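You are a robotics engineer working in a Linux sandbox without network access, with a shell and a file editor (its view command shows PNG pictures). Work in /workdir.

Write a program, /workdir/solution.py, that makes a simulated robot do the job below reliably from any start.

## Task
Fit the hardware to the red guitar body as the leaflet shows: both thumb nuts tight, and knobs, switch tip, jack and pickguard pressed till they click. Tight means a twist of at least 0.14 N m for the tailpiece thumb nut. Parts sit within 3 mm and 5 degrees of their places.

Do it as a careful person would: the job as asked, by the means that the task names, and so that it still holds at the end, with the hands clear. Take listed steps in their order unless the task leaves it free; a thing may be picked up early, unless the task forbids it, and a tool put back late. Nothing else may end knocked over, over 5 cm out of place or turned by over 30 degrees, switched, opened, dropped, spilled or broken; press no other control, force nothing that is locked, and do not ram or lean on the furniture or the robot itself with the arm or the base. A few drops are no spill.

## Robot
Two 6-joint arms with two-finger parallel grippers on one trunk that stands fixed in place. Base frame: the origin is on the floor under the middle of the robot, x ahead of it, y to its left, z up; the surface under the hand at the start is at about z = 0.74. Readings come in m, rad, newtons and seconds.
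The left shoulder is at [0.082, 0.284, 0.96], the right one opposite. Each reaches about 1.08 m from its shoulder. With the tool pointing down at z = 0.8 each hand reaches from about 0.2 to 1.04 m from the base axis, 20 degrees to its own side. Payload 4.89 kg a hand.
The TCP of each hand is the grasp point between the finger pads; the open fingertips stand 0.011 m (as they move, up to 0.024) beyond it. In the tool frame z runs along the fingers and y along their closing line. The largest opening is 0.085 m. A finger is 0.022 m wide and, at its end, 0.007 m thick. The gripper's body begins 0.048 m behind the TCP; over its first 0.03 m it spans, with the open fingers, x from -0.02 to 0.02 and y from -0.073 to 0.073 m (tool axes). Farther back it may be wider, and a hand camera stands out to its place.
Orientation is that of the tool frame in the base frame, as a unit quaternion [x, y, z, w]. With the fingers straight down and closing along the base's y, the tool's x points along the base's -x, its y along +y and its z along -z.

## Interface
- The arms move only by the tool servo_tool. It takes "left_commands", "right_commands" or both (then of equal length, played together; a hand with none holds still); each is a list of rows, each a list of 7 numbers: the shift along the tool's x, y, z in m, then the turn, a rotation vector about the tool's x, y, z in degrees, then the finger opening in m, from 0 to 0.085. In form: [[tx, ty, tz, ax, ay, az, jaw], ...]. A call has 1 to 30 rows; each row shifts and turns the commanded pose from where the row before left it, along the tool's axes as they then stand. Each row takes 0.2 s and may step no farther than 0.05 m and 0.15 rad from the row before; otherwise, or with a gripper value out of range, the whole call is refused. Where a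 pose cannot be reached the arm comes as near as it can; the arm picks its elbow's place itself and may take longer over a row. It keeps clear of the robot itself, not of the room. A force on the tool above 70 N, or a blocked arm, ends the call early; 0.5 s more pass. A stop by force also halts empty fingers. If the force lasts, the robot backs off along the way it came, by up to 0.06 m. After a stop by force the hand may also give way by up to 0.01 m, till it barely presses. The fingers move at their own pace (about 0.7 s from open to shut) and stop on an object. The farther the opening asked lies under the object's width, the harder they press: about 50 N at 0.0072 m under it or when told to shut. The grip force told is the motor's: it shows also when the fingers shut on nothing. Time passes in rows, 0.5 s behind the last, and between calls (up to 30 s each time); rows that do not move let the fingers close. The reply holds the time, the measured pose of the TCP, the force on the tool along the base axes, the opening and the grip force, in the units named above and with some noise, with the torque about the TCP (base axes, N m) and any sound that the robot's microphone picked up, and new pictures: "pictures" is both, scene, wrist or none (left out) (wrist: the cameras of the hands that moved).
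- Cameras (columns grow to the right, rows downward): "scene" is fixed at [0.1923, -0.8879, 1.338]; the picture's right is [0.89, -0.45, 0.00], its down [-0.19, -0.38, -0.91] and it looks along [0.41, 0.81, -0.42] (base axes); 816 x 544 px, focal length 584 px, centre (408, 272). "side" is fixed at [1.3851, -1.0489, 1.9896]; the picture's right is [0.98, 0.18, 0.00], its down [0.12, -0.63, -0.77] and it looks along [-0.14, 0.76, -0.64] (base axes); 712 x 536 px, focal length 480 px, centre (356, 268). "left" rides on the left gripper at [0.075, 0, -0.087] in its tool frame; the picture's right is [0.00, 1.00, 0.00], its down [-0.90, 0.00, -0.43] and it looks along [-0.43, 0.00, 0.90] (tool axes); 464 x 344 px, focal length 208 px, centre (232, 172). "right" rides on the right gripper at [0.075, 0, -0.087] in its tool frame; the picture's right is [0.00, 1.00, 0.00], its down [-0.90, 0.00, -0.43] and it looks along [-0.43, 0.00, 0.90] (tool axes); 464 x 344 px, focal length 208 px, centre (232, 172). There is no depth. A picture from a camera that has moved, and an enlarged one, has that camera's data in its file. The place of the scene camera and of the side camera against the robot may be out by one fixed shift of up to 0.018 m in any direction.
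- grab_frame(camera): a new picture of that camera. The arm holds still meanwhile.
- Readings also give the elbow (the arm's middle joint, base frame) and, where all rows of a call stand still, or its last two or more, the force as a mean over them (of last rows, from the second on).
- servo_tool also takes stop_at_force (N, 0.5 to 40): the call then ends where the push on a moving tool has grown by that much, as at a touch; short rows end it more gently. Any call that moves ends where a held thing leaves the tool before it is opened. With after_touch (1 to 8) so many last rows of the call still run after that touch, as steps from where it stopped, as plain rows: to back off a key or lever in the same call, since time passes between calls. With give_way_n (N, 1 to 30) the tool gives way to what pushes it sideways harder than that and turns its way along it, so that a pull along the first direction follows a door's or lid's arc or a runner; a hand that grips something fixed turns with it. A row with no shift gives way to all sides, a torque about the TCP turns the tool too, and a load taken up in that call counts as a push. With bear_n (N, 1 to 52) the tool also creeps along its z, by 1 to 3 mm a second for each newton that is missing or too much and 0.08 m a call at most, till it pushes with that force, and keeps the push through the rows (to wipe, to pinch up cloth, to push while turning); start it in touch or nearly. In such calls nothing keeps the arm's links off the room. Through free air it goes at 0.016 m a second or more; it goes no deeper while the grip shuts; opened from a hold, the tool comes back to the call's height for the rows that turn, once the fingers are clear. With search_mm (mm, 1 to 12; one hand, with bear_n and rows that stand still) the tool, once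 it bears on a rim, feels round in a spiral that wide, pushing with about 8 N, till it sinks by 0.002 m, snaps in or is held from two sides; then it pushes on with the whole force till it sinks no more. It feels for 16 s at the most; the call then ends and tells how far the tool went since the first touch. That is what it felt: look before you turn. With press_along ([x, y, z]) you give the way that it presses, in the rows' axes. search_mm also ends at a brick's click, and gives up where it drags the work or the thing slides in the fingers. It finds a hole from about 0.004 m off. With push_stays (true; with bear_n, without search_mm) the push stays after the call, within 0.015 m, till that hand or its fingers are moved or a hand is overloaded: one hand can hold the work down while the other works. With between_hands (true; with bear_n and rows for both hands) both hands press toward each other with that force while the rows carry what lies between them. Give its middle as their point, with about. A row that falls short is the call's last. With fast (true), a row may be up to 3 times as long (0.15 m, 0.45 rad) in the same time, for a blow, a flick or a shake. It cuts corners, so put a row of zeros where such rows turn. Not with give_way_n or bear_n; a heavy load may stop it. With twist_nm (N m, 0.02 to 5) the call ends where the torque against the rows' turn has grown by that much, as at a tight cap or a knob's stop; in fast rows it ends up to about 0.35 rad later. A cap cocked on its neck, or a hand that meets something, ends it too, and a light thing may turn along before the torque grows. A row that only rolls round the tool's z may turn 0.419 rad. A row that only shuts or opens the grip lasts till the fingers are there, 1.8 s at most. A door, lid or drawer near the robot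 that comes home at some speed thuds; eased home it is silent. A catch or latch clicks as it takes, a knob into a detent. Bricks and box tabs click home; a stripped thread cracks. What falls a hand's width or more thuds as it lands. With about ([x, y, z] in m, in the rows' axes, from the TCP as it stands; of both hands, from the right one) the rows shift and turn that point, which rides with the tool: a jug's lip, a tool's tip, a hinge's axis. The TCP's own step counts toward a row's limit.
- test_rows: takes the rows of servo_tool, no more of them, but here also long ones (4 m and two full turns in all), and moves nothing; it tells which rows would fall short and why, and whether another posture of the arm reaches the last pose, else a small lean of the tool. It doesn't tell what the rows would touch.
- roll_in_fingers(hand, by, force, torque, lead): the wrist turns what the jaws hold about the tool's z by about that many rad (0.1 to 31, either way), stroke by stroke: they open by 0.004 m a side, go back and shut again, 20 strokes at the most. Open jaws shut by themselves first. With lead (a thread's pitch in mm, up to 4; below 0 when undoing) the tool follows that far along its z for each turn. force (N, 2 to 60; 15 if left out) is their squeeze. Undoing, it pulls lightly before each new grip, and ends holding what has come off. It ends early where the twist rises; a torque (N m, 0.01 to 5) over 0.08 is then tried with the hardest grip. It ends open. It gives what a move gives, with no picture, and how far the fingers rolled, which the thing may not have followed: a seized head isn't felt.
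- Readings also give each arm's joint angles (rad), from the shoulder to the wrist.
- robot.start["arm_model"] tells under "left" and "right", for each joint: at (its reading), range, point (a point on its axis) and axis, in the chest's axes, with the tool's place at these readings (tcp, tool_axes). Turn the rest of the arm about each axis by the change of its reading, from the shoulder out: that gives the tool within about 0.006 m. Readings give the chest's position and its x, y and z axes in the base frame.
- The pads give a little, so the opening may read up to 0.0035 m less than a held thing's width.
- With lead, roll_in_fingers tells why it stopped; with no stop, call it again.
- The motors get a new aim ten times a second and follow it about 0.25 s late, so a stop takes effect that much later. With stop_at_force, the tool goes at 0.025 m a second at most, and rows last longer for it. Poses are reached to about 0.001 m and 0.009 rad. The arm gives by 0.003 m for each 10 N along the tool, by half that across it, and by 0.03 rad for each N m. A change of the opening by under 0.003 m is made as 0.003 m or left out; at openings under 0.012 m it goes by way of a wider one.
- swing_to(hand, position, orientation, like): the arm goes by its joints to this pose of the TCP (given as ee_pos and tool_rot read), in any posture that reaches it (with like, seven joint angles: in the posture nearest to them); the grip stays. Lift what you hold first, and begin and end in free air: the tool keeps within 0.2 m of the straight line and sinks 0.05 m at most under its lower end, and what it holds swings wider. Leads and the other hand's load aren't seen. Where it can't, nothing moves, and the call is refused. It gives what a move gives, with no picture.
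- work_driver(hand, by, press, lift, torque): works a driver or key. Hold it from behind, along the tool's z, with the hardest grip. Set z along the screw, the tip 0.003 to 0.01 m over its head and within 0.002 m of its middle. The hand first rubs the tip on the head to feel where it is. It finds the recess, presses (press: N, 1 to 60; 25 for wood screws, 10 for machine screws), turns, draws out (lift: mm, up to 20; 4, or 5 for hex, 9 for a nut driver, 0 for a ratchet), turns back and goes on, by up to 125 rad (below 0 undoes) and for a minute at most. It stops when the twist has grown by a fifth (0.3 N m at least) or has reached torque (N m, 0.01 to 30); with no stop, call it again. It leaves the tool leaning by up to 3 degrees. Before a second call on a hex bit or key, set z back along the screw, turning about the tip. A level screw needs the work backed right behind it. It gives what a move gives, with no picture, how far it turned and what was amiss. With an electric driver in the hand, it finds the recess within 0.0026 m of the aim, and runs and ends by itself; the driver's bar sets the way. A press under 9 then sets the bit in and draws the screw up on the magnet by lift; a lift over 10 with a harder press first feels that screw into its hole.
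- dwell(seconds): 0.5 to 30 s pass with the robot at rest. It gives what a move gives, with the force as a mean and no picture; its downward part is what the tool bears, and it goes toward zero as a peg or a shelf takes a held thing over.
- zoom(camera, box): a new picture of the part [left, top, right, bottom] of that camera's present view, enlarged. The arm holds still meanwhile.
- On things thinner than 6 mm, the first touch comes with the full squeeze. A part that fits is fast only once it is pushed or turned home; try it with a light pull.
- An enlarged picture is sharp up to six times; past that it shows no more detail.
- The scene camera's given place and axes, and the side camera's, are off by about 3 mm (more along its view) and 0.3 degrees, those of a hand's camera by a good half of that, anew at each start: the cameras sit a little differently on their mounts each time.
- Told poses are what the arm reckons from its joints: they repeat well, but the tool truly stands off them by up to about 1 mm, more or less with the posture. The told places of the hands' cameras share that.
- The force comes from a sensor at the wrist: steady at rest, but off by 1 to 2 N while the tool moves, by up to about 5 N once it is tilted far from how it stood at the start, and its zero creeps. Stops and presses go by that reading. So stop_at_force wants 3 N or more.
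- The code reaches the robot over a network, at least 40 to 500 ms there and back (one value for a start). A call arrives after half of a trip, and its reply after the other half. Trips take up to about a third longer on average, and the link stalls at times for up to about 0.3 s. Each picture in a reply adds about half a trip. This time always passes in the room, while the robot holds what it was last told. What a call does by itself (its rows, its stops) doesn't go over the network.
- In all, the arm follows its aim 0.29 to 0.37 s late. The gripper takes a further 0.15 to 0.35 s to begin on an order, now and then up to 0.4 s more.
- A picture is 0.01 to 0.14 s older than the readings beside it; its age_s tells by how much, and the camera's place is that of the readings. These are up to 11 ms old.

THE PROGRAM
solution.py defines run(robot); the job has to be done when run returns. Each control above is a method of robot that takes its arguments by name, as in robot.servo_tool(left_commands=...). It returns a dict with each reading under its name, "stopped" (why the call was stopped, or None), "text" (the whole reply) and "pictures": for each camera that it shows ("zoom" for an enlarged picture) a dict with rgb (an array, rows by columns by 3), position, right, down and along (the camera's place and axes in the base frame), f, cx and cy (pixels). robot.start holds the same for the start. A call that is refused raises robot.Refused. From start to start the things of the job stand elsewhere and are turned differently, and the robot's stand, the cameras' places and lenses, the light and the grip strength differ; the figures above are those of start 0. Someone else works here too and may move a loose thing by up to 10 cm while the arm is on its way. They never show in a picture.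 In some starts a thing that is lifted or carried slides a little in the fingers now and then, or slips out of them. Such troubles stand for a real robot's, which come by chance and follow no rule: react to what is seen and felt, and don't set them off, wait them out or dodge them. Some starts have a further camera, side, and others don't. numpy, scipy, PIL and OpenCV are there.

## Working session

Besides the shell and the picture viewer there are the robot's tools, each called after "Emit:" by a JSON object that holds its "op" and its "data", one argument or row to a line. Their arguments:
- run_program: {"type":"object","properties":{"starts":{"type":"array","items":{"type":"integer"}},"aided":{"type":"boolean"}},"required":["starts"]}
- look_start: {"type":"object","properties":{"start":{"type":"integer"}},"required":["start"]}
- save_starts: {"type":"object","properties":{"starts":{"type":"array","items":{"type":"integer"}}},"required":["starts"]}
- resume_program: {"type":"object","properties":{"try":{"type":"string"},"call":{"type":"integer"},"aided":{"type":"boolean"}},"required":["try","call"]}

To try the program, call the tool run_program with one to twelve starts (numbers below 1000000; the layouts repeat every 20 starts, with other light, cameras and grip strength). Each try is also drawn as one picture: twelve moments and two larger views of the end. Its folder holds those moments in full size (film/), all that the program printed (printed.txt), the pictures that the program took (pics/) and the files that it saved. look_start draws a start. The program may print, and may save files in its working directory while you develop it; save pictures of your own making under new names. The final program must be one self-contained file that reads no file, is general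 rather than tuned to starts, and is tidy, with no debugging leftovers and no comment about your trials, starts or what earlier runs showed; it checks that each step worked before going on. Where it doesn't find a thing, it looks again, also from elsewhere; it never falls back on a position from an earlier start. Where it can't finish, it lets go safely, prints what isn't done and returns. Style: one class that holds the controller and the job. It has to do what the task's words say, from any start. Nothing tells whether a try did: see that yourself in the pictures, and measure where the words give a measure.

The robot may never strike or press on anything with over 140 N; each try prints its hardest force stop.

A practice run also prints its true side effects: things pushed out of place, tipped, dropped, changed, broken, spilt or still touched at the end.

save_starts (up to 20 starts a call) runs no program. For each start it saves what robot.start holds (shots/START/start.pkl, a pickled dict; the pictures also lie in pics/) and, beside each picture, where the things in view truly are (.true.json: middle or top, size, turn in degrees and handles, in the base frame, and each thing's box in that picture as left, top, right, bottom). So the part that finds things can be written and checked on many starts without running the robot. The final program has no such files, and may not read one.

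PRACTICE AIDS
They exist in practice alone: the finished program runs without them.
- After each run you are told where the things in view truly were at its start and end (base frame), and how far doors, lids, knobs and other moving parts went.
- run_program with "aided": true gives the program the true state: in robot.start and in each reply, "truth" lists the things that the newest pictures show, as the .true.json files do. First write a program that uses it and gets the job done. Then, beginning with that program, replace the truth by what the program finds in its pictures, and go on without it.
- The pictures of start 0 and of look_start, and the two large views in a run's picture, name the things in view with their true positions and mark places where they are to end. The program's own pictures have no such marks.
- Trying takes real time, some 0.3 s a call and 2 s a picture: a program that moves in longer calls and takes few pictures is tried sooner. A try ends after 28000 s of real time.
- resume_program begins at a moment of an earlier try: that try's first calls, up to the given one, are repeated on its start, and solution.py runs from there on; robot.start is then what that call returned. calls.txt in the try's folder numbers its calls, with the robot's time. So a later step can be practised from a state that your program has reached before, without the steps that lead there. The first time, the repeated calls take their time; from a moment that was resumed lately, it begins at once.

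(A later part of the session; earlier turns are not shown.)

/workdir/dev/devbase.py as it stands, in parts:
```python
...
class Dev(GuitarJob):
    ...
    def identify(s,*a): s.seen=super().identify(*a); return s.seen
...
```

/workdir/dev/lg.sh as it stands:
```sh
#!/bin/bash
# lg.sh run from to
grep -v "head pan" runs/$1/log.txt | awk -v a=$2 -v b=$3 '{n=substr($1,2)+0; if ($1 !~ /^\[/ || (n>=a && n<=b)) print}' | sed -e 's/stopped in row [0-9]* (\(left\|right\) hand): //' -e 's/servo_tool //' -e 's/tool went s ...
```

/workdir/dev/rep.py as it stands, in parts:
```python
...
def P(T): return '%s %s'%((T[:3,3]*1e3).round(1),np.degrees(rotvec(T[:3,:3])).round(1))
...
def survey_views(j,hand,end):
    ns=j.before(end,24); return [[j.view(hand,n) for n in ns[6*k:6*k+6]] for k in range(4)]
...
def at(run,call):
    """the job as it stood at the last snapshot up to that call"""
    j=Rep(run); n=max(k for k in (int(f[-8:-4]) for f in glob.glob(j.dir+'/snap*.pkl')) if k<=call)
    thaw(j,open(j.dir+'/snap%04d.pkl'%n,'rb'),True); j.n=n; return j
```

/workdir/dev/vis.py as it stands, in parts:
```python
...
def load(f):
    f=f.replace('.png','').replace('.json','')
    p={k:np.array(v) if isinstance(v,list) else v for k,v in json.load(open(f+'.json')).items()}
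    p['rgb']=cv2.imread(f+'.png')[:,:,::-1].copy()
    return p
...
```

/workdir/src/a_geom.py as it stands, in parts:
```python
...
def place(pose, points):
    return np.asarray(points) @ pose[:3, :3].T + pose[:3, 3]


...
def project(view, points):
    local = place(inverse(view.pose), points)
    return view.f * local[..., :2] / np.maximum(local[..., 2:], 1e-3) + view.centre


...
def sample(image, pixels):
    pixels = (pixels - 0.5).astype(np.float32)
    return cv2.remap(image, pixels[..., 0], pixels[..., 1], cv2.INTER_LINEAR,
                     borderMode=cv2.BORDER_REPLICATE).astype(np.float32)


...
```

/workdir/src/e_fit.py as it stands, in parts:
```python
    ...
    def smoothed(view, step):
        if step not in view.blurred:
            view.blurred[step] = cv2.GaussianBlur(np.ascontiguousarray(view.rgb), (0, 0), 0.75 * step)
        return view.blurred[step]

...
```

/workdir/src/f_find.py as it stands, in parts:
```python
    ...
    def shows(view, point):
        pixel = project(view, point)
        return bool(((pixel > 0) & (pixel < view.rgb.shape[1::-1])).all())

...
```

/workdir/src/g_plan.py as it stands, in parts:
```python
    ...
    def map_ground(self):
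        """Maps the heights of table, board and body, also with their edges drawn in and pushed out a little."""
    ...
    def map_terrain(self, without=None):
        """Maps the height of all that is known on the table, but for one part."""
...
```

Emit:
{"op": "run_program", "data": {
  "starts": [214,200,218,216,208,205,202,210],
  "aided": true
}}

```text
start 214: the program ran to its end; ended at 1792 s after 956 calls; force stops 0; side effects: none; picture: runs/023_start214/film.png
truly, at the start (base frame, m): cream bar pickup middle [0.972, 0.382, 0.752], turned -65.0 degrees; black bar pickup middle [0.854, 0.47, 0.761], turned 180.0 degrees; six-saddle bridge middle [0.606, 0.41, 0.755], turned -101.0 degrees; stop tailpiece middle [0.759, 0.453, 0.754], turned 46.0 degrees; control plate middle [0.89, -0.187, 0.763], turned 2.0 degrees; amber control knob middle [0.775, -0.178, 0.757], turned 18.0 degrees; amber control knob middle [0.791, -0.226, 0.757], turned -135.0 degrees; amber control knob middle [0.66, -0.269, 0.757], turned 180.0 degrees; tailpiece thumb nut middle [0.559, 0.343, 0.754], turned 10.0 degrees; tailpiece thumb nut middle [0.58, 0.473, 0.754], turned -47.0 degrees; switch tip middle [0.685, -0.121, 0.755], turned -25.0 degrees; output jack cup middle [0.7, -0.322, 0.753], turned 159.0 degrees; raised pickguard middle [0.588, -0.274, 0.757], turned 91.0 degrees; half-size guitar body middle [0.734, 0.095, 0.779], turned -90.0 degrees; guitar work board middle [0.715, 0.09, 0.752], turned -90.0 degrees
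truly, at the end (base frame, m): cream bar pickup middle [0.735, 0.015, 0.784], turned -90.0 degrees; black bar pickup middle [0.735, 0.105, 0.784], turned 90.0 degrees; six-saddle bridge middle [0.735, 0.145, 0.798], turned -90.0 degrees; stop tailpiece middle [0.735, 0.189, 0.795], turned 90.0 degrees; control plate middle [0.645, 0.17, 0.788], turned -90.0 degrees; amber control knob middle [0.645, 0.215, 0.799], turned 52.0 degrees; amber control knob middle [0.645, 0.182, 0.799], turned -97.0 degrees; amber control knob middle [0.645, 0.149, 0.799], turned -142.0 degrees; tailpiece thumb nut middle [0.776, 0.189, 0.806], turned -2.0 degrees; tailpiece thumb nut middle [0.694, 0.189, 0.806], turned -79.0 degrees; switch tip middle [0.645, 0.12, 0.803], turned -78.0 degrees; output jack cup middle [0.715, 0.243, 0.783], turned 136.0 degrees; raised pickguard middle [0.664, 0.026, 0.788], turned -90.0 degrees
All the hardware is fitted.
fitted 13 cpu 213 MB 438

start 200: the program ran to its end; ended at 1683 s after 878 calls; force stops 0; side effects: none; picture: runs/023_start200/film.png
truly, at the start (base frame, m): cream bar pickup middle [0.781, 0.289, 0.761], turned 77.0 degrees; black bar pickup middle [0.912, 0.309, 0.757], turned 129.0 degrees; six-saddle bridge middle [0.568, 0.178, 0.755], turned 157.0 degrees; stop tailpiece middle [0.73, 0.373, 0.754], turned -145.0 degrees; control plate middle [0.83, -0.325, 0.764], turned -90.0 degrees; amber control knob middle [0.913, -0.309, 0.748], turned -95.0 degrees; amber control knob middle [0.786, -0.301, 0.757], turned 148.0 degrees; amber control knob middle [0.671, -0.26, 0.757], turned 97.0 degrees; tailpiece thumb nut middle [0.557, 0.262, 0.754], turned -99.0 degrees; tailpiece thumb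 nut middle [0.567, 0.403, 0.75], turned -175.0 degrees; switch tip middle [0.542, -0.395, 0.746], turned 133.0 degrees; output jack cup middle [0.577, -0.167, 0.762], turned 95.0 degrees; raised pickguard middle [0.659, -0.422, 0.753], turned -55.0 degrees; half-size guitar body middle [0.734, -0.005, 0.779], turned -90.0 degrees; guitar work board middle [0.715, -0.01, 0.752], turned -90.0 degrees; blue patch plug middle [0.805, 0.432, 0.747], turned -90.0 degrees
truly, at the end (base frame, m): cream bar pickup middle [0.736, -0.084, 0.784], turned 90.0 degrees; black bar pickup middle [0.735, 0.005, 0.784], turned 90.0 degrees; six-saddle bridge middle [0.735, 0.045, 0.798], turned -90.0 degrees; stop tailpiece middle [0.735, 0.089, 0.795], turned -90.0 degrees; control plate middle [0.646, 0.07, 0.788], turned -90.0 degrees; amber control knob middle [0.646, 0.049, 0.799], turned -128.0 degrees; amber control knob middle [0.646, 0.115, 0.799], turned -179.0 degrees; amber control knob middle [0.646, 0.082, 0.799], turned -158.0 degrees; tailpiece thumb nut middle [0.776, 0.089, 0.806], turned -107.0 degrees; tailpiece thumb nut middle [0.694, 0.089, 0.806], turned 153.0 degrees; switch tip middle [0.647, 0.02, 0.803], turned -105.0 degrees; output jack cup middle [0.715, 0.143, 0.783], turned 135.0 degrees; raised pickguard middle [0.665, -0.074, 0.788], turned -90.0 degrees
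All the hardware is fitted.
fitted 13 cpu 171 MB 439

start 218: the program ran to its end; ended at 3167 s after 1715 calls; force stops 0; side effects: none; picture: runs/023_start218/film.png
truly, at the start (base frame, m): cream bar pickup middle [0.786, 0.265, 0.761], turned 78.0 degrees; black bar pickup middle [0.861, 0.339, 0.761], turned -87.0 degrees; six-saddle bridge middle [0.578, 0.244, 0.755], turned 173.0 degrees; stop tailpiece middle [0.617, 0.342, 0.754], turned 47.0 degrees; control plate middle [0.883, -0.317, 0.762], turned -80.0 degrees; amber control knob middle [0.804, -0.312, 0.757], turned -97.0 degrees; amber control knob middle [0.76, -0.325, 0.757], turned -90.0 degrees; amber control knob middle [0.74, -0.371, 0.757], turned -17.0 degrees; tailpiece thumb nut middle [0.693, 0.244, 0.754], turned -154.0 degrees; tailpiece thumb nut middle [0.775, 0.402, 0.745], turned -79.0 degrees; switch tip middle [0.713, -0.325, 0.755], turned -40.0 degrees; output jack cup middle [0.57, -0.159, 0.762], turned -41.0 degrees; raised pickguard middle [0.611, -0.295, 0.757], turned -27.0 degrees; blue patch plug middle [0.805, 0.432, 0.747], turned -90.0 degrees; blue patch plug middle [0.805, 0.474, 0.747], turned -90.0 degrees; red patch plug middle [0.805, 0.516, 0.747], turned -90.0 degrees
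truly, at the end (base frame, m): cream bar pickup middle [0.735, -0.085, 0.784], turned 90.0 degrees; black bar pickup middle [0.735, 0.005, 0.784], turned -90.0 degrees; six-saddle bridge middle [0.735, 0.045, 0.798], turned -90.0 degrees; stop tailpiece middle [0.735, 0.09, 0.795], turned 90.0 degrees; control plate middle [0.94, -0.274, 0.754], turned -76.0 degrees; amber control knob middle [0.804, -0.312, 0.757], turned -97.0 degrees; amber control knob middle [0.76, -0.325, 0.757], turned -90.0 degrees; amber control knob middle [0.74, -0.371, 0.757], turned -17.0 degrees; tailpiece thumb nut middle [0.776, 0.09, 0.806], turned -167.0 degrees; tailpiece thumb nut middle [0.694, 0.09, 0.806], turned -19.0 degrees; output jack cup middle [0.715, 0.144, 0.783], turned -45.0 degrees; raised pickguard middle [0.611, -0.294, 0.757], turned -26.0 degrees
Not fitted: control plate, knob, knob, knob, switch tip, pickguard.
fitted 7 cpu 1579 MB 480

start 216: the program ran to its end; ended at 1632 s after 870 calls; force stops 0; side effects: none; picture: runs/023_start216/film.png
truly, at the start (base frame, m): cream bar pickup middle [0.86, 0.345, 0.761], turned -87.0 degrees; black bar pickup middle [0.921, 0.422, 0.761], turned 81.0 degrees; six-saddle bridge middle [0.625, 0.406, 0.755], turned 102.0 degrees; stop tailpiece middle [0.886, 0.489, 0.754], turned -103.0 degrees; control plate middle [0.88, -0.225, 0.764], turned -90.0 degrees; amber control knob middle [0.968, -0.185, 0.748], turned -82.0 degrees; amber control knob middle [0.81, -0.225, 0.757], turned -90.0 degrees; amber control knob middle [0.767, -0.229, 0.757], turned -6.0 degrees; tailpiece thumb nut middle [0.787, 0.33, 0.754], turned 69.0 degrees; tailpiece thumb nut middle [0.72, 0.351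, 0.754], turned 107.0 degrees; switch tip middle [0.689, -0.261, 0.755], turned -36.0 degrees; output jack cup middle [0.593, -0.145, 0.753], turned -126.0 degrees; raised pickguard middle [0.613, -0.245, 0.758], turned 78.0 degrees; blue patch plug middle [0.855, 0.532, 0.747], turned -90.0 degrees; half-size guitar body middle [0.784, 0.095, 0.779], turned -90.0 degrees; blue patch plug middle [0.855, 0.574, 0.747], turned -90.0 degrees
truly, at the end (base frame, m): cream bar pickup middle [0.785, 0.015, 0.784], turned -90.0 degrees; black bar pickup middle [0.785, 0.105, 0.784], turned 91.0 degrees; six-saddle bridge middle [0.784, 0.145, 0.798], turned 90.0 degrees; stop tailpiece middle [0.783, 0.189, 0.795], turned -90.0 degrees; control plate middle [0.695, 0.169, 0.788], turned -90.0 degrees; amber control knob middle [0.695, 0.181, 0.799], turned -22.0 degrees; amber control knob middle [0.695, 0.214, 0.799], turned -67.0 degrees; amber control knob middle [0.695, 0.148, 0.799], turned 75.0 degrees; tailpiece thumb nut middle [0.743, 0.189, 0.806], turned 44.0 degrees; tailpiece thumb nut middle [0.825, 0.189, 0.806], turned 86.0 degrees; switch tip middle [0.695, 0.119, 0.803], turned 65.0 degrees; output jack cup middle [0.763, 0.243, 0.783], turned -164.0 degrees; raised pickguard middle [0.714, 0.026, 0.788], turned -90.0 degrees
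All the hardware is fitted.
fitted 13 cpu 189 MB 436

start 208: the program ran to its end; ended at 1510 s after 1058 calls; force stops 0; side effects: none; picture: runs/023_start208/film.png
truly, at the start (base frame, m): cream bar pickup middle [0.783, 0.256, 0.761], turned -153.0 degrees; black bar pickup middle [0.81, 0.335, 0.761], turned -94.0 degrees; six-saddle bridge middle [0.82, 0.406, 0.746], turned -44.0 degrees; stop tailpiece middle [0.668, 0.391, 0.754], turned -8.0 degrees; control plate middle [0.882, -0.309, 0.764], turned -19.0 degrees; amber control knob middle [0.76, -0.265, 0.757], turned -90.0 degrees; amber control knob middle [0.768, -0.303, 0.757], turned -88.0 degrees; amber control knob middle [0.887, -0.401, 0.748], turned 138.0 degrees; tailpiece thumb nut middle [0.547, 0.238, 0.75], turned -44.0 degrees; tailpiece thumb nut middle [0.582, 0.164, 0.754], turned 0.0 degrees; switch tip middle [0.651, -0.225, 0.755], turned 113.0 degrees; output jack cup middle [0.62, -0.419, 0.753], turned 102.0 degrees; raised pickguard middle [0.566, -0.242, 0.753], turned 163.0 degrees; yellow patch plug middle [0.805, -0.452, 0.747], turned -90.0 degrees; guitar work board middle [0.715, -0.01, 0.752], turned -90.0 degrees; half-size guitar body middle [0.734, -0.005, 0.779], turned -90.0 degrees
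truly, at the end (base frame, m): cream bar pickup middle [0.783, 0.256, 0.761], turned -153.0 degrees; black bar pickup middle [0.735, 0.005, 0.784], turned -90.0 degrees; six-saddle bridge middle [0.82, 0.406, 0.746], turned -44.0 degrees; stop tailpiece middle [0.668, 0.391, 0.754], turned -8.0 degrees; control plate middle [0.882, -0.309, 0.764], turned -19.0 degrees; amber control knob middle [0.76, -0.265, 0.757], turned -90.0 degrees; amber control knob middle [0.768, -0.303, 0.757], turned -88.0 degrees; amber control knob middle [0.887, -0.401, 0.748], turned 138.0 degrees; tailpiece thumb nut middle [0.547, 0.238, 0.75], turned -44.0 degrees; tailpiece thumb nut middle [0.582, 0.164, 0.754], turned 0.0 degrees; switch tip middle [0.651, -0.225, 0.755], turned 113.0 degrees; output jack cup middle [0.62, -0.419, 0.753], turned 102.0 degrees; raised pickguard middle [0.566, -0.242, 0.753], turned 163.0 degrees
Not fitted: cream pickup, bridge, tailpiece, thumb nut, thumb nut, jack, control plate, knob, knob, knob, switch tip, pickguard.
fitted 1 cpu 1664 MB 470

start 205: the program ran to its end; ended at 1678 s after 774 calls; force stops 0; side effects: none; picture: runs/023_start205/film.png
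truly, at the start (base frame, m): cream bar pickup middle [0.939, 0.239, 0.761], turned -57.0 degrees; black bar pickup middle [0.936, 0.365, 0.761], turned -176.0 degrees; six-saddle bridge middle [0.659, 0.37, 0.755], turned -60.0 degrees; stop tailpiece middle [0.803, 0.235, 0.754], turned 118.0 degrees; control plate middle [0.955, -0.275, 0.764], turned -135.0 degrees; amber control knob middle [0.86, -0.265, 0.757], turned -90.0 degrees; amber control knob middle [0.86, -0.325, 0.757], turned -90.0 degrees; amber control knob middle [0.788, -0.236, 0.757], turned -167.0 degrees; tailpiece thumb nut middle [0.714, 0.239, 0.754], turned 81.0 degrees; tailpiece thumb nut middle [0.642, 0.278, 0.75], turned 94.0 degrees; switch tip middle [0.706, -0.238, 0.755], turned 28.0 degrees; output jack cup middle [0.96, -0.369, 0.762], turned 136.0 degrees; raised pickguard middle [0.686, -0.34, 0.759], turned -165.0 degrees; guitar work board middle [0.815, -0.01, 0.752], turned -90.0 degrees; half-size guitar body middle [0.834, -0.005, 0.779], turned -90.0 degrees; blue patch plug middle [0.905, 0.432, 0.747], turned -90.0 degrees
truly, at the end (base frame, m): cream bar pickup middle [0.835, -0.086, 0.784], turned -90.0 degrees; black bar pickup middle [0.835, 0.005, 0.784], turned -90.0 degrees; six-saddle bridge middle [0.835, 0.045, 0.798], turned -90.0 degrees; stop tailpiece middle [0.834, 0.088, 0.795], turned 90.0 degrees; control plate middle [0.746, 0.069, 0.788], turned -90.0 degrees; amber control knob middle [0.746, 0.048, 0.799], turned -53.0 degrees; amber control knob middle [0.746, 0.081, 0.799], turned -44.0 degrees; amber control knob middle [0.746, 0.114, 0.799], turned -144.0 degrees; tailpiece thumb nut middle [0.876, 0.089, 0.806], turned 69.0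 degrees; tailpiece thumb nut middle [0.794, 0.089, 0.806], turned 81.0 degrees; switch tip middle [0.746, 0.019, 0.803], turned -38.0 degrees; output jack cup middle [0.814, 0.143, 0.783], turned 180.0 degrees; raised pickguard middle [0.764, -0.074, 0.788], turned -90.0 degrees
All the hardware is fitted.
fitted 13 cpu 168 MB 446

start 202: the program ran to its end; ended at 1958 s after 1129 calls; force stops 0; side effects: none; picture: runs/023_start202/film.png
truly, at the start (base frame, m): cream bar pickup middle [0.862, 0.246, 0.761], turned 11.0 degrees; black bar pickup middle [0.791, 0.365, 0.761], turned -176.0 degrees; six-saddle bridge middle [0.675, 0.268, 0.755], turned -177.0 degrees; stop tailpiece middle [0.558, 0.295, 0.754], turned 119.0 degrees; control plate middle [0.97, -0.298, 0.755], turned 129.0 degrees; amber control knob middle [0.841, -0.269, 0.757], turned 123.0 degrees; amber control knob middle [0.76, -0.325, 0.757], turned -90.0 degrees; amber control knob middle [0.722, -0.404, 0.757], turned -62.0 degrees; tailpiece thumb nut middle [0.542, 0.162, 0.75], turned 95.0 degrees; tailpiece thumb nut middle [0.643, 0.259, 0.754], turned -84.0 degrees; switch tip middle [0.792, -0.334, 0.755], turned 127.0 degrees; output jack cup middle [0.672, -0.261, 0.762], turned 158.0 degrees; raised pickguard middle [0.573, -0.35, 0.757], turned -45.0 degrees; yellow patch plug middle [0.805, -0.452, 0.747], turned -90.0 degrees; half-size guitar body middle [0.734, -0.005, 0.779], turned -90.0 degrees; guitar work board middle [0.715, -0.01, 0.752], turned -90.0 degrees
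truly, at the end (base frame, m): cream bar pickup middle [0.735, -0.085, 0.784], turned 90.0 degrees; black bar pickup middle [0.735, 0.005, 0.784], turned -90.0 degrees; six-saddle bridge middle [0.735, 0.045, 0.798], turned -90.0 degrees; stop tailpiece middle [0.736, 0.089, 0.795], turned 90.0 degrees; control plate middle [0.646, 0.071, 0.788], turned -90.0 degrees; amber control knob middle [0.646, 0.116, 0.799], turned 157.0 degrees; amber control knob middle [0.646, 0.083, 0.799], turned -61.0 degrees; amber control knob middle [0.646, 0.05, 0.799], turned -127.0 degrees; tailpiece thumb nut middle [0.694, 0.089, 0.806], turned -44.0 degrees; tailpiece thumb nut middle [0.776, 0.089, 0.806], turned -108.0 degrees; switch tip middle [0.646, 0.021, 0.803], turned 30.0 degrees; output jack cup middle [0.715, 0.143, 0.783], turned -165.0 degrees; raised pickguard middle [0.664, -0.073, 0.788], turned -90.0 degrees
All the hardware is fitted.
fitted 13 cpu 397 MB 477

start 210: the program ran to its end; ended at 1983 s after 794 calls; force stops 0; side effects: none; picture: runs/023_start210/film.png
truly, at the start (base frame, m): cream bar pickup middle [0.864, 0.251, 0.761], turned -53.0 degrees; black bar pickup middle [0.857, 0.357, 0.761], turned -132.0 degrees; six-saddle bridge middle [0.645, 0.242, 0.755], turned -89.0 degrees; stop tailpiece middle [0.589, 0.327, 0.754], turned -30.0 degrees; control plate middle [0.83, -0.325, 0.764], turned -90.0 degrees; amber control knob middle [0.938, -0.301, 0.748], turned 142.0 degrees; amber control knob middle [0.76, -0.325, 0.757], turned -90.0 degrees; amber control knob middle [0.68, -0.33, 0.757], turned -87.0 degrees; tailpiece thumb nut middle [0.689, 0.283, 0.754], turned 50.0 degrees; tailpiece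 thumb nut middle [0.727, 0.239, 0.754], turned -166.0 degrees; switch tip middle [0.638, -0.24, 0.755], turned -41.0 degrees; output jack cup middle [0.702, -0.405, 0.762], turned -43.0 degrees; raised pickguard middle [0.573, -0.287, 0.757], turned -101.0 degrees; blue patch plug middle [0.805, 0.432, 0.747], turned -90.0 degrees; blue patch plug middle [0.805, 0.474, 0.747], turned -90.0 degrees; red patch plug middle [0.805, 0.516, 0.747], turned -90.0 degrees
truly, at the end (base frame, m): cream bar pickup middle [0.735, -0.085, 0.784], turned -90.0 degrees; black bar pickup middle [0.735, 0.005, 0.784], turned -90.0 degrees; six-saddle bridge middle [0.734, 0.045, 0.798], turned -90.0 degrees; stop tailpiece middle [0.734, 0.089, 0.795], turned -90.0 degrees; control plate middle [0.645, 0.07, 0.788], turned -90.0 degrees; amber control knob middle [0.646, 0.049, 0.799], turned -159.0 degrees; amber control knob middle [0.645, 0.115, 0.799], turned -67.0 degrees; amber control knob middle [0.645, 0.082, 0.799], turned -91.0 degrees; tailpiece thumb nut middle [0.775, 0.089, 0.806], turned 28.0 degrees; tailpiece thumb nut middle [0.693, 0.089, 0.806], turned 160.0 degrees; switch tip middle [0.646, 0.02, 0.803], turned -22.0 degrees; output jack cup middle [0.714, 0.143, 0.783], turned 15.0 degrees; raised pickguard middle [0.664, -0.074, 0.788], turned -89.0 degrees
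All the hardware is fitted.
fitted 13 cpu 184 MB 438
```

```bash
cd /workdir; dev/lg.sh 023_start208 0 330 330 | grep -vE "last look|body 0" | head -50
```

```text
[3 9s] calibrate left True [ 0.7 -1.6 -4. ] [-0.  -0.1 -0.1]
[7 17s] calibrate right True [ 0.4  1.6 -0.6] [-0.1  0.1  0.1]
[8 17s] stand 0.96 [943.1  -5.7 740.3] [  0.1   0.1 -76.8]
[66 69s] SURVEY ['left', 'right'] 112s control plate [ 881. -310.  764.] t9 0.81/0.58; pickguard [ 566. -242.  754.] t21 0.81/0.61; black pickup [810. 336. 760.] t1 0.74/0.56; switch tip [ 650. -225.  756.] t87 0.91/0.51; jack [ 619. -420.  754.] t0 0.76/0.49; thumb nut [581. 164. 755.] t0 0.70/0.44; tailpiece [667. 391. 755.] t
[73 114s] inspect black pickup [809.9 335.2 761.9] tilt 1.1 share 0.77 rating 0.50 | truth d [-0.1  0.2  0.9] tilt 0
[73 114s] plan seat left cost 1.8 lean 1 grip lean 0 width 34.3 spread 48.0 in hand [ 0.   0.  25.3] [-180.   -0.   -0.] t 0
[88 143s]   held 0.88  [-0.1 -0.   0.1] [-0.3 -0.2 -0.1] w 34.0
[96 154s]   held 0.83  [ 0.3 -0.1 -0.4] [ 0.4  0.3 -0.1] w 34.0
[100 163s]     over [-0.6 -0.2 17.6] F [ 0.2  0.5 -1.1] w 34.0
[101 168s]     felt [-0.3 -0.2  1.2] F [0.1 0.1 0.9] w 34.0
[102 170s]     let go F [0.1 0.1 0.9] w 34.0 sprang [ 0.  -0.1  0. ]
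[112 180s] EXAM black pickup ok share 0.86 aside 0.4 above 0.2 lean 0.9  | truth d [0.5 0.7 0.6] tilt 0
[112 180s] TROUBLE no cream pickup is in sight
[169 225s] SURVEY ['left', 'right'] 95s control plate [ 881. -310.  765.] t9 0.80/0.60; pickguard [ 566. -242.  754.] t22 0.80/0.60; jack [ 618. -419.  755.] t0 0.81/0.48; switch tip [ 649. -225.  756.] t90 0.90/0.40; thumb nut [582. 164. 754.] t0 0.70/0.52; thumb nut [546. 239. 750.] t35 0.67/0.43; knob [ 766. -304.  758.] t9 0
[169 225s] TROUBLE no cream pickup is in sight
[178 268s] EXAM cream pickup NONE share 0.27 aside 3.4 above 2.2 lean 38.3  | truth d [ -48.8 -337.9   26.2] tilt 0
[178 268s] TROUBLE the cream pickup is not on its seat
[236 319s] SURVEY ['left', 'right'] 92s pickguard [ 566. -243.  754.] t20 0.84/0.64; jack [ 618. -420.  755.] t0 0.81/0.38; switch tip [ 649. -225.  756.] t88 0.82/0.38; thumb nut [581. 164. 755.] t0 0.67/0.49; control plate [ 879. -310.  766.] t10 0.62/0.34; thumb nut [546. 239. 751.] t35 0.67/0.36; knob [ 766. -304.  759.] t9 
[242 359s] inspect cream pickup [ 522.  -446.   754.5] NONE  | truth d [-261.  -702.    -6.5] tilt 0
[242 359s] TROUBLE the cream pickup is not where it was expected
[248 368s] inspect cream pickup [ 521.9 -512.   754. ] NONE  | truth d [-261.1 -768.    -7. ] tilt 0
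[248 368s] TROUBLE the cream pickup is not where it was expected
[248 368s] TROUBLE no cream pickup is in sight
[306 415s] SURVEY ['left', 'right'] 92s control plate [ 881. -310.  764.] t9 0.78/0.58; pickguard [ 566. -242.  754.] t22 0.79/0.58; jack [ 619. -420.  754.] t0 0.75/0.47; thumb nut [582. 164. 754.] t0 0.70/0.47; switch tip [ 649. -225.  756.] t82 0.81/0.39; thumb nut [546. 238. 750.] t35 0.59/0.34; knob [ 885. -402.  748.] t0 0
[306 415s] TROUBLE no cream pickup is in sight
[315 458s] EXAM cream pickup NONE share 0.34 aside 0.5 above -7.7 lean 5.1  | truth d [ -48.9 -341.1   16.4] tilt 0
[315 458s] TROUBLE the cream pickup is not on its seat
```

```bash
cd /workdir && r=023_start218; n=$(grep -E "EXAM jack" runs/$r/log.txt | tail -1 | sed 's/^\[\([0-9]*\).*/\1/'); dev/lg.sh $r $n $((n+330)) 250 | head -80
```

```text
[440 1084s]   body 0.61 [-0.1  0.   0. ] [-0.  0. -0.]
[440 1084s] EXAM jack ok share 0.85 aside 0.5 above 1.2 lean 0.2 fast | truth d [-1.3  0.3  0.6] tilt 0
[446 1096s] inspect control plate [ 886.1 -315.3  761.9] tilt 22.6 share 0.69 rating 0.47 | truth d [0.1 0.7 0.9] tilt 24
[446 1096s] plan NONE
[446 1096s] PUSH right lean 0 [ 872.5 -392.1  785.5] [ 6.9 39.4  0. ]
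[464 1136s] inspect control plate [ 906.7 -308.   753.8] tilt 72.5 share 0.64 rating 0.32 | truth d [ 0.7  1.  -0.2] tilt 73
[464 1136s] plan pass right cost 19.0 lean 23 grip lean 90 width 28.3 spread 42.0 in hand [14.5  1.2 33.5] [-15.7 119.3 119.3] t 14
[467 1165s]   last look 0.82
[479 1191s]   missed F [-0.9  0.4  0.7] w 42.0
[479 1191s] last look 0.82 F [-0.9  0.4  0.7] w 42.0
[479 1191s] TROUBLE the fingers missed the control plate
[486 1204s] inspect control plate [ 914.4 -306.2  754.4] tilt 73.0 share 0.63 rating 0.31 | truth d [0.4 0.8 0.4] tilt 73
[486 1204s] plan pass right cost 19.0 lean 22 grip lean 90 width 28.3 spread 42.0 in hand [14.5 -1.1 33.5] [ 89.4 -11.8  11.8] t 12
[489 1226s]   last look 0.83
[501 1252s]   missed F [0.2 1.  0.6] w 42.0
[501 1252s] last look 0.83 F [0.2 1.  0.6] w 42.0
[501 1252s] TROUBLE the fingers missed the control plate
[514 1273s] inspect control plate [ 920.8 -304.9  754.6] tilt 69.8 share 0.62 rating 0.18 | truth d [0.8 1.1 0.6] tilt 73
[514 1273s] plan pass right cost 19.1 lean 24 grip lean 90 width 28.3 spread 42.0 in hand [29.   1.2 37.4] [-15.7 119.3 119.3] t 8
[517 1297s]   last look 0.71
[529 1323s]   missed F [-0.9  1.   0.2] w 42.0
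[529 1323s] last look 0.71 F [-0.9  1.   0.2] w 42.0
[529 1323s] TROUBLE the fingers missed the control plate
[542 1346s] inspect control plate [ 930.1 -303.   754.5] tilt 70.0  | truth d [1.1 2.  0.5] tilt 73
[542 1346s] plan pass right cost 19.2 lean 24 grip lean 90 width 28.3 spread 42.0 in hand [14.5  1.2 33.5] [-15.7 119.3 119.3] t 8
[545 1369s]   last look 0.81
[557 1394s]   missed F [-0.4  0.9  0.4] w 42.3
[557 1394s] last look 0.81 F [-0.4  0.9  0.4] w 42.3
[557 1394s] TROUBLE the fingers missed the control plate
[570 1418s] inspect control plate [ 936.8 -301.4  756. ] tilt 70.9 share 0.61 rating 0.28 | truth d [0.8 1.6 1. ] tilt 70
[570 1418s] plan pass right cost 19.2 lean 24 grip lean 90 width 28.3 spread 42.0 in hand [29.   1.2 37.4] [-15.7 119.3 119.3] t 8
[570 1418s] PUSH right lean 30 [ 961.2 -336.9  776.4] [-30.6  25.7   0. ]
[588 1472s] inspect control plate [ 917.7 -278.3  755.5] tilt 71.3 share 0.57 rating 0.24 | truth d [0.7 1.7 1.5] tilt 73
[588 1472s] plan pass right cost 21.2 lean 24 grip lean 90 width 28.3 spread 42.0 in hand [29.  -1.1 37.4] [ 89.4 -11.8  11.8] t 9
[591 1496s]   last look 0.43
[603 1521s]   missed F [0.3 0.9 1.4] w 42.3
[603 1521s] last look 0.43 F [0.3 0.9 1.4] w 42.3
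[603 1521s] TROUBLE the fingers missed the control plate
[616 1543s] inspect control plate [ 924.8 -276.6  755.7] tilt 71.1 share 0.58 rating 0.24 | truth d [0.8 1.4 1.7] tilt 73
[616 1543s] plan pass right cost 21.6 lean 35 grip lean 90 width 28.3 spread 42.0 in hand [26.   1.2 43.2] [-29.6 110.4 110.4] t 6
[619 1564s]   last look 0.71
[631 1590s]   missed F [-0.5  1.   1.2] w 42.0
[631 1590s] last look 0.71 F [-0.5  1.   1.2] w 42.0
[631 1590s] TROUBLE the fingers missed the control plate
[644 1613s] inspect control plate [ 935.7 -273.7  754.2] tilt 70.9  | truth d [1.7 2.3 0.2] tilt 73
[644 1613s] plan pass right cost 22.1 lean 33 grip lean 90 width 28.3 spread 42.0 in hand [-26.   -1.2  48.2] [ 87.8  23.5 -23.5] t 2
[647 1629s]   last look 0.48
[659 1654s]   missed F [-0.2  1.2  0.7] w 42.0
[659 1654s] last look 0.48 F [-0.2  1.2  0.7] w 42.0
[659 1654s] TROUBLE the fingers missed the control plate
[672 1677s] inspect control plate [ 935.4 -273.7  754.2] NONE 0.61 0.28 | truth d [-4.6  0.3  0.2] tilt 73
[672 1677s] TROUBLE the control plate is not where it was expected
[700 1702s] SURVEY ['right'] 69s pickguard [ 611. -293.  758.] t31 0.74/0.45; switch tip [ 714. -324.  756.] t89 0.72/0.45; knob [ 804. -311.  757.] t9 0.61/0.37; knob [ 761. -324.  757.] t0 0.56/0.35; knob [ 741. -370.  757.] t0 0.55/0.34; control p
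[706 1743s] inspect control plate [ 527.  -533.3  759. ] NONE  | truth d [-413.  -259.3    5. ] tilt 73
[706 1743s] TROUBLE the control plate is not where it was expected
[706 1743s] TROUBLE no control plate is in sight
[764 1788s] SURVEY ['left', 'right'] 94s switch tip [ 714. -324.  756.] t88 0.82/0.43; pickguard [ 611. -293.  758.] t31 0.70/0.43; knob [ 761. -324.  758.] t0 0.56/0.35; knob [ 805. -311.  758.] t0 0.58/0.32; knob [ 741. -370.  757.] t0 0.54/0.33; c
```

```bash
cd /workdir && for s in 214 200 216 205 202 210; do echo == $s; grep -E "TROUBLE|BUG|REOPENED|PUSH|plan NONE|pop" runs/023_start$s/log.txt | cut -c1-140; grep EXAM runs/023_start$s/log.txt | awk '{printf "%s ", $NF}'; echo; done
```

```text
== 214
[312 586s] TROUBLE the thumb nut is no longer where it was
[324 598s] TROUBLE the thumb nut is not where it was expected
[791 1495s] TROUBLE the fingers missed the pickguard
[824 1557s] TROUBLE the fingers missed the pickguard
0 0 0 0 0 0 0 0 0 0 0 0 0 0 
== 200
[780 1512s] TROUBLE the fingers missed the pickguard
0 0 0 0 0 0 0 0 0 0 0 1 0 0 
== 216
[307 588s] TROUBLE the thumb nut is no longer where it was
[319 602s] TROUBLE the thumb nut is not where it was expected
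0 0 0 0 0 0 0 0 0 0 0 0 0 0 
== 205
0 0 0 0 0 0 0 0 0 0 0 0 0 
== 202
[304 584s] TROUBLE no thumb nut is in sight
[367 649s] TROUBLE the thumb nut is not where it was expected
[367 649s] TROUBLE no thumb nut is in sight
[377 662s] TROUBLE the thumb nut is not on its seat
[539 1049s] TROUBLE the fingers missed the jack
[551 1061s] TROUBLE the jack is not where it was expected
[716 1306s] TROUBLE the right hand was stopped: stopped in row 8 (right hand): the held thing left the tool; the commanded pose is now the m
[950 1674s] TROUBLE the right hand was stopped: stopped in row 11 (right hand): the held thing left the tool; the commanded pose is now the 
0 0 0 0 0 0 0 0 0 0 0 0 1 0 
== 210
0 0 0 0 0 0 0 0 0 0 0 0 0 
```

```bash
cd /workdir && cat > /tmp/t13.py <<'E'
exec(open('/workdir/dev/rep.py').read())
j=at('023_start208',66); print(j.n)
st=survey_views(j,'left',37)
j2=at('023_start208',112)
for k in ('body','bench','correction','clutter'): setattr(j,k,getattr(j2,k))
st=survey_views(j,'left',37); j.map_ground(); j.map_terrain()
kind=j.kinds['cream pickup']; pt=np.array([.783,.256,.761])
j.has_colour=lambda *a:True
s=j.identify(kind,st,pt); print(P(s.pose),s.share,s.rating)
views=[v for v in sum(st,[]) if j.shows(v,pt)]
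shape=kind.model.solids[0]; corners=shape.corners[np.linspace(0,len(shape.corners)-1,24).astype(int)]; points=place(s.pose,shape.centre+.65*(corners-shape.centre))
for v in views:
    c=np.median([sample(j.smoothed(v,1),project(v,p)[None,None])[0,0] for p in points if j.shows(v,p)],axis=0); print(c,cv2.cvtColor(c[None,None].astype(np.float32)/255,cv2.COLOR_RGB2HSV)[0,0].round(2).tolist())
cv2.imwrite('/workdir/view/a.png',np.hstack([v.rgb for v in views[:3]])[...,::-1])
E
OMP_NUM_THREADS=1 python3 /tmp/t13.py
```

```text
8
[782.4 256.4 761. ] [ -0.6  -0.8 116.7] 0.6538970380407225 0.46467106030012556
[194. 211. 176.] [89.13999938964844, 0.17000000178813934, 0.8299999833106995]
[220. 240. 205.] [94.29000091552734, 0.15000000596046448, 0.9399999976158142]
[217.  237.5 202. ] [94.6500015258789, 0.15000000596046448, 0.9300000071525574]
[229. 251. 218.] [100.0, 0.12999999523162842, 0.9800000190734863]
[225. 248. 215.] [101.81999969482422, 0.12999999523162842, 0.9700000286102295]
[183.  198.  165.5] [87.69000244140625, 0.1599999964237213, 0.7799999713897705]
```

View /workdir/view/a.png

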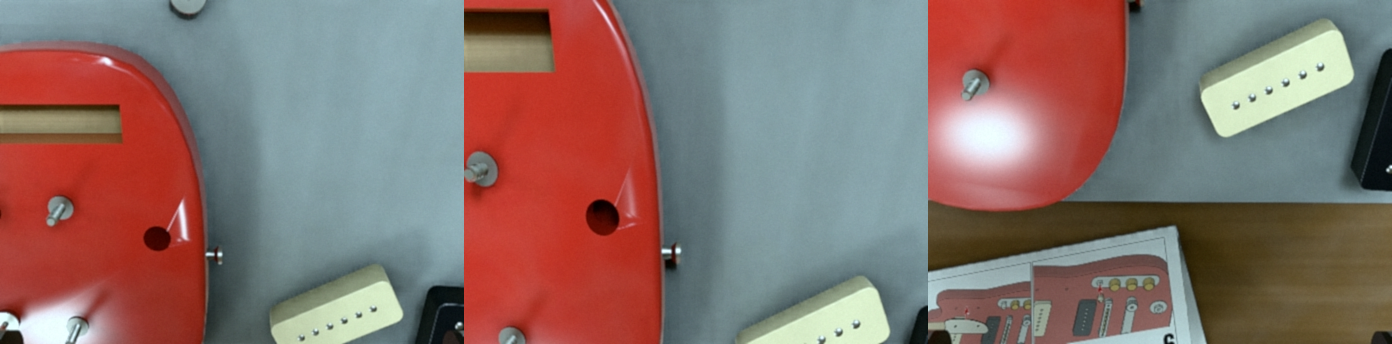

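Emit:
{"op": "save_starts", "data": {
  "starts": [300,301,302,303,304,305,306,307,308,309,310,311,312,313,314,315,316,317,318,319]
}}

```text
shots/300: start.pkl, pics/000_scene.true.json, pics/000_right.true.json, pics/000_left.true.json, pics/000_side.true.json
shots/301: start.pkl, pics/000_scene.true.json, pics/000_right.true.json, pics/000_left.true.json, pics/000_side.true.json
shots/302: start.pkl, pics/000_scene.true.json, pics/000_right.true.json, pics/000_left.true.json, pics/000_side.true.json
shots/303: start.pkl, pics/000_scene.true.json, pics/000_right.true.json, pics/000_left.true.json, pics/000_side.true.json
shots/304: start.pkl, pics/000_scene.true.json, pics/000_right.true.json, pics/000_left.true.json, pics/000_side.true.json
shots/305: start.pkl, pics/000_scene.true.json, pics/000_right.true.json, pics/000_left.true.json, pics/000_side.true.json
shots/306: start.pkl, pics/000_scene.true.json, pics/000_right.true.json, pics/000_left.true.json, pics/000_side.true.json
shots/307: start.pkl, pics/000_scene.true.json, pics/000_right.true.json, pics/000_left.true.json, pics/000_side.true.json
shots/308: start.pkl, pics/000_scene.true.json, pics/000_right.true.json, pics/000_left.true.json, pics/000_side.true.json
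shots/309: start.pkl, pics/000_scene.true.json, pics/000_right.true.json, pics/000_left.true.json, pics/000_side.true.json
shots/310: start.pkl, pics/000_scene.true.json, pics/000_right.true.json, pics/000_left.true.json, pics/000_side.true.json
shots/311: start.pkl, pics/000_scene.true.json, pics/000_right.true.json, pics/000_left.true.json, pics/000_side.true.json
shots/312: start.pkl, pics/000_scene.true.json, pics/000_right.true.json, pics/000_left.true.json, pics/000_side.true.json
shots/313: start.pkl, pics/000_scene.true.json, pics/000_right.true.json, pics/000_left.true.json, pics/000_side.true.json
shots/314: start.pkl, pics/000_scene.true.json, pics/000_right.true.json, pics/000_left.true.json, pics/000_side.true.json
shots/315: start.pkl, pics/000_scene.true.json, pics/000_right.true.json, pics/000_left.true.json, pics/000_side.true.json
shots/316: start.pkl, pics/000_scene.true.json, pics/000_right.true.json, pics/000_left.true.json, pics/000_side.true.json
shots/317: start.pkl, pics/000_scene.true.json, pics/000_right.true.json, pics/000_left.true.json, pics/000_side.true.json
shots/318: start.pkl, pics/000_scene.true.json, pics/000_right.true.json, pics/000_left.true.json, pics/000_side.true.json
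shots/319: start.pkl, pics/000_scene.true.json, pics/000_right.true.json, pics/000_left.true.json, pics/000_side.true.json
```

Emit:
{"op": "save_starts", "data": {
  "starts": [320,321,322,323,324,325,326,327,328,329,330,331,332,333,334,335,336,337,338,339]
}}

```text
shots/320: start.pkl, pics/000_scene.true.json, pics/000_right.true.json, pics/000_left.true.json, pics/000_side.true.json
shots/321: start.pkl, pics/000_scene.true.json, pics/000_right.true.json, pics/000_left.true.json, pics/000_side.true.json
shots/322: start.pkl, pics/000_scene.true.json, pics/000_right.true.json, pics/000_left.true.json, pics/000_side.true.json
shots/323: start.pkl, pics/000_scene.true.json, pics/000_right.true.json, pics/000_left.true.json, pics/000_side.true.json
shots/324: start.pkl, pics/000_scene.true.json, pics/000_right.true.json, pics/000_left.true.json, pics/000_side.true.json
shots/325: start.pkl, pics/000_scene.true.json, pics/000_right.true.json, pics/000_left.true.json, pics/000_side.true.json
shots/326: start.pkl, pics/000_scene.true.json, pics/000_right.true.json, pics/000_left.true.json, pics/000_side.true.json
shots/327: start.pkl, pics/000_scene.true.json, pics/000_right.true.json, pics/000_left.true.json, pics/000_side.true.json
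shots/328: start.pkl, pics/000_scene.true.json, pics/000_right.true.json, pics/000_left.true.json, pics/000_side.true.json
shots/329: start.pkl, pics/000_scene.true.json, pics/000_right.true.json, pics/000_left.true.json, pics/000_side.true.json
shots/330: start.pkl, pics/000_scene.true.json, pics/000_right.true.json, pics/000_left.true.json, pics/000_side.true.json
shots/331: start.pkl, pics/000_scene.true.json, pics/000_right.true.json, pics/000_left.true.json, pics/000_side.true.json
shots/332: start.pkl, pics/000_scene.true.json, pics/000_right.true.json, pics/000_left.true.json, pics/000_side.true.json
shots/333: start.pkl, pics/000_scene.true.json, pics/000_right.true.json, pics/000_left.true.json, pics/000_side.true.json
shots/334: start.pkl, pics/000_scene.true.json, pics/000_right.true.json, pics/000_left.true.json, pics/000_side.true.json
shots/335: start.pkl, pics/000_scene.true.json, pics/000_right.true.json, pics/000_left.true.json, pics/000_side.true.json
shots/336: start.pkl, pics/000_scene.true.json, pics/000_right.true.json, pics/000_left.true.json, pics/000_side.true.json
shots/337: start.pkl, pics/000_scene.true.json, pics/000_right.true.json, pics/000_left.true.json, pics/000_side.true.json
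shots/338: start.pkl, pics/000_scene.true.json, pics/000_right.true.json, pics/000_left.true.json, pics/000_side.true.json
shots/339: start.pkl, pics/000_scene.true.json, pics/000_right.true.json, pics/000_left.true.json, pics/000_side.true.json
```

```bash
cd /workdir && ls shots | wc -l; ls shots/300/pics; python3 -c "
import json;d=json.load(open('/workdir/shots/300/pics/000_left.true.json'));print(json.dumps(d)[:900])"
```

```text
72
000_left.json
000_left.png
000_left.true.json
000_right.json
000_right.png
000_right.true.json
000_scene.json
000_scene.png
000_scene.true.json
000_side.json
000_side.png
000_side.true.json
{"time_s": 0.0, "things": [{"name": "cream bar pickup", "centre": [0.781, 0.289, 0.761], "size": [0.034, 0.084, 0.025], "yaw": 77.0, "tilt": 0, "foot_top_z": [0.749, 0.774], "box": [225, 161, 246, 199]}, {"name": "black bar pickup", "centre": [0.912, 0.309, 0.757], "size": [0.034, 0.084, 0.025], "yaw": 129.0, "tilt": 7, "foot_top_z": [0.74, 0.775], "box": [228, 209, 257, 238]}, {"name": "six-saddle bridge", "centre": [0.568, 0.178, 0.755], "size": [0.013, 0.087, 0.013], "yaw": 157.0, "tilt": 0, "foot_top_z": [0.749, 0.762], "box": [156, 69, 201, 93]}, {"name": "stop tailpiece", "centre": [0.73, 0.373, 0.754], "size": [0.018, 0.1, 0.011], "yaw": -145.0, "tilt": 0, "foot_top_z": [0.749, 0.76], "box": [253, 145, 293, 173]}, {"name": "control plate", "centre": [0.83, -0.325, 0.764], "size": [0.132, 0.029, 0.031], "yaw": -90.0, "tilt": 0, "foot_top_z": [0.749, 0.78], "box": [0, 192, 15, 204]}
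```

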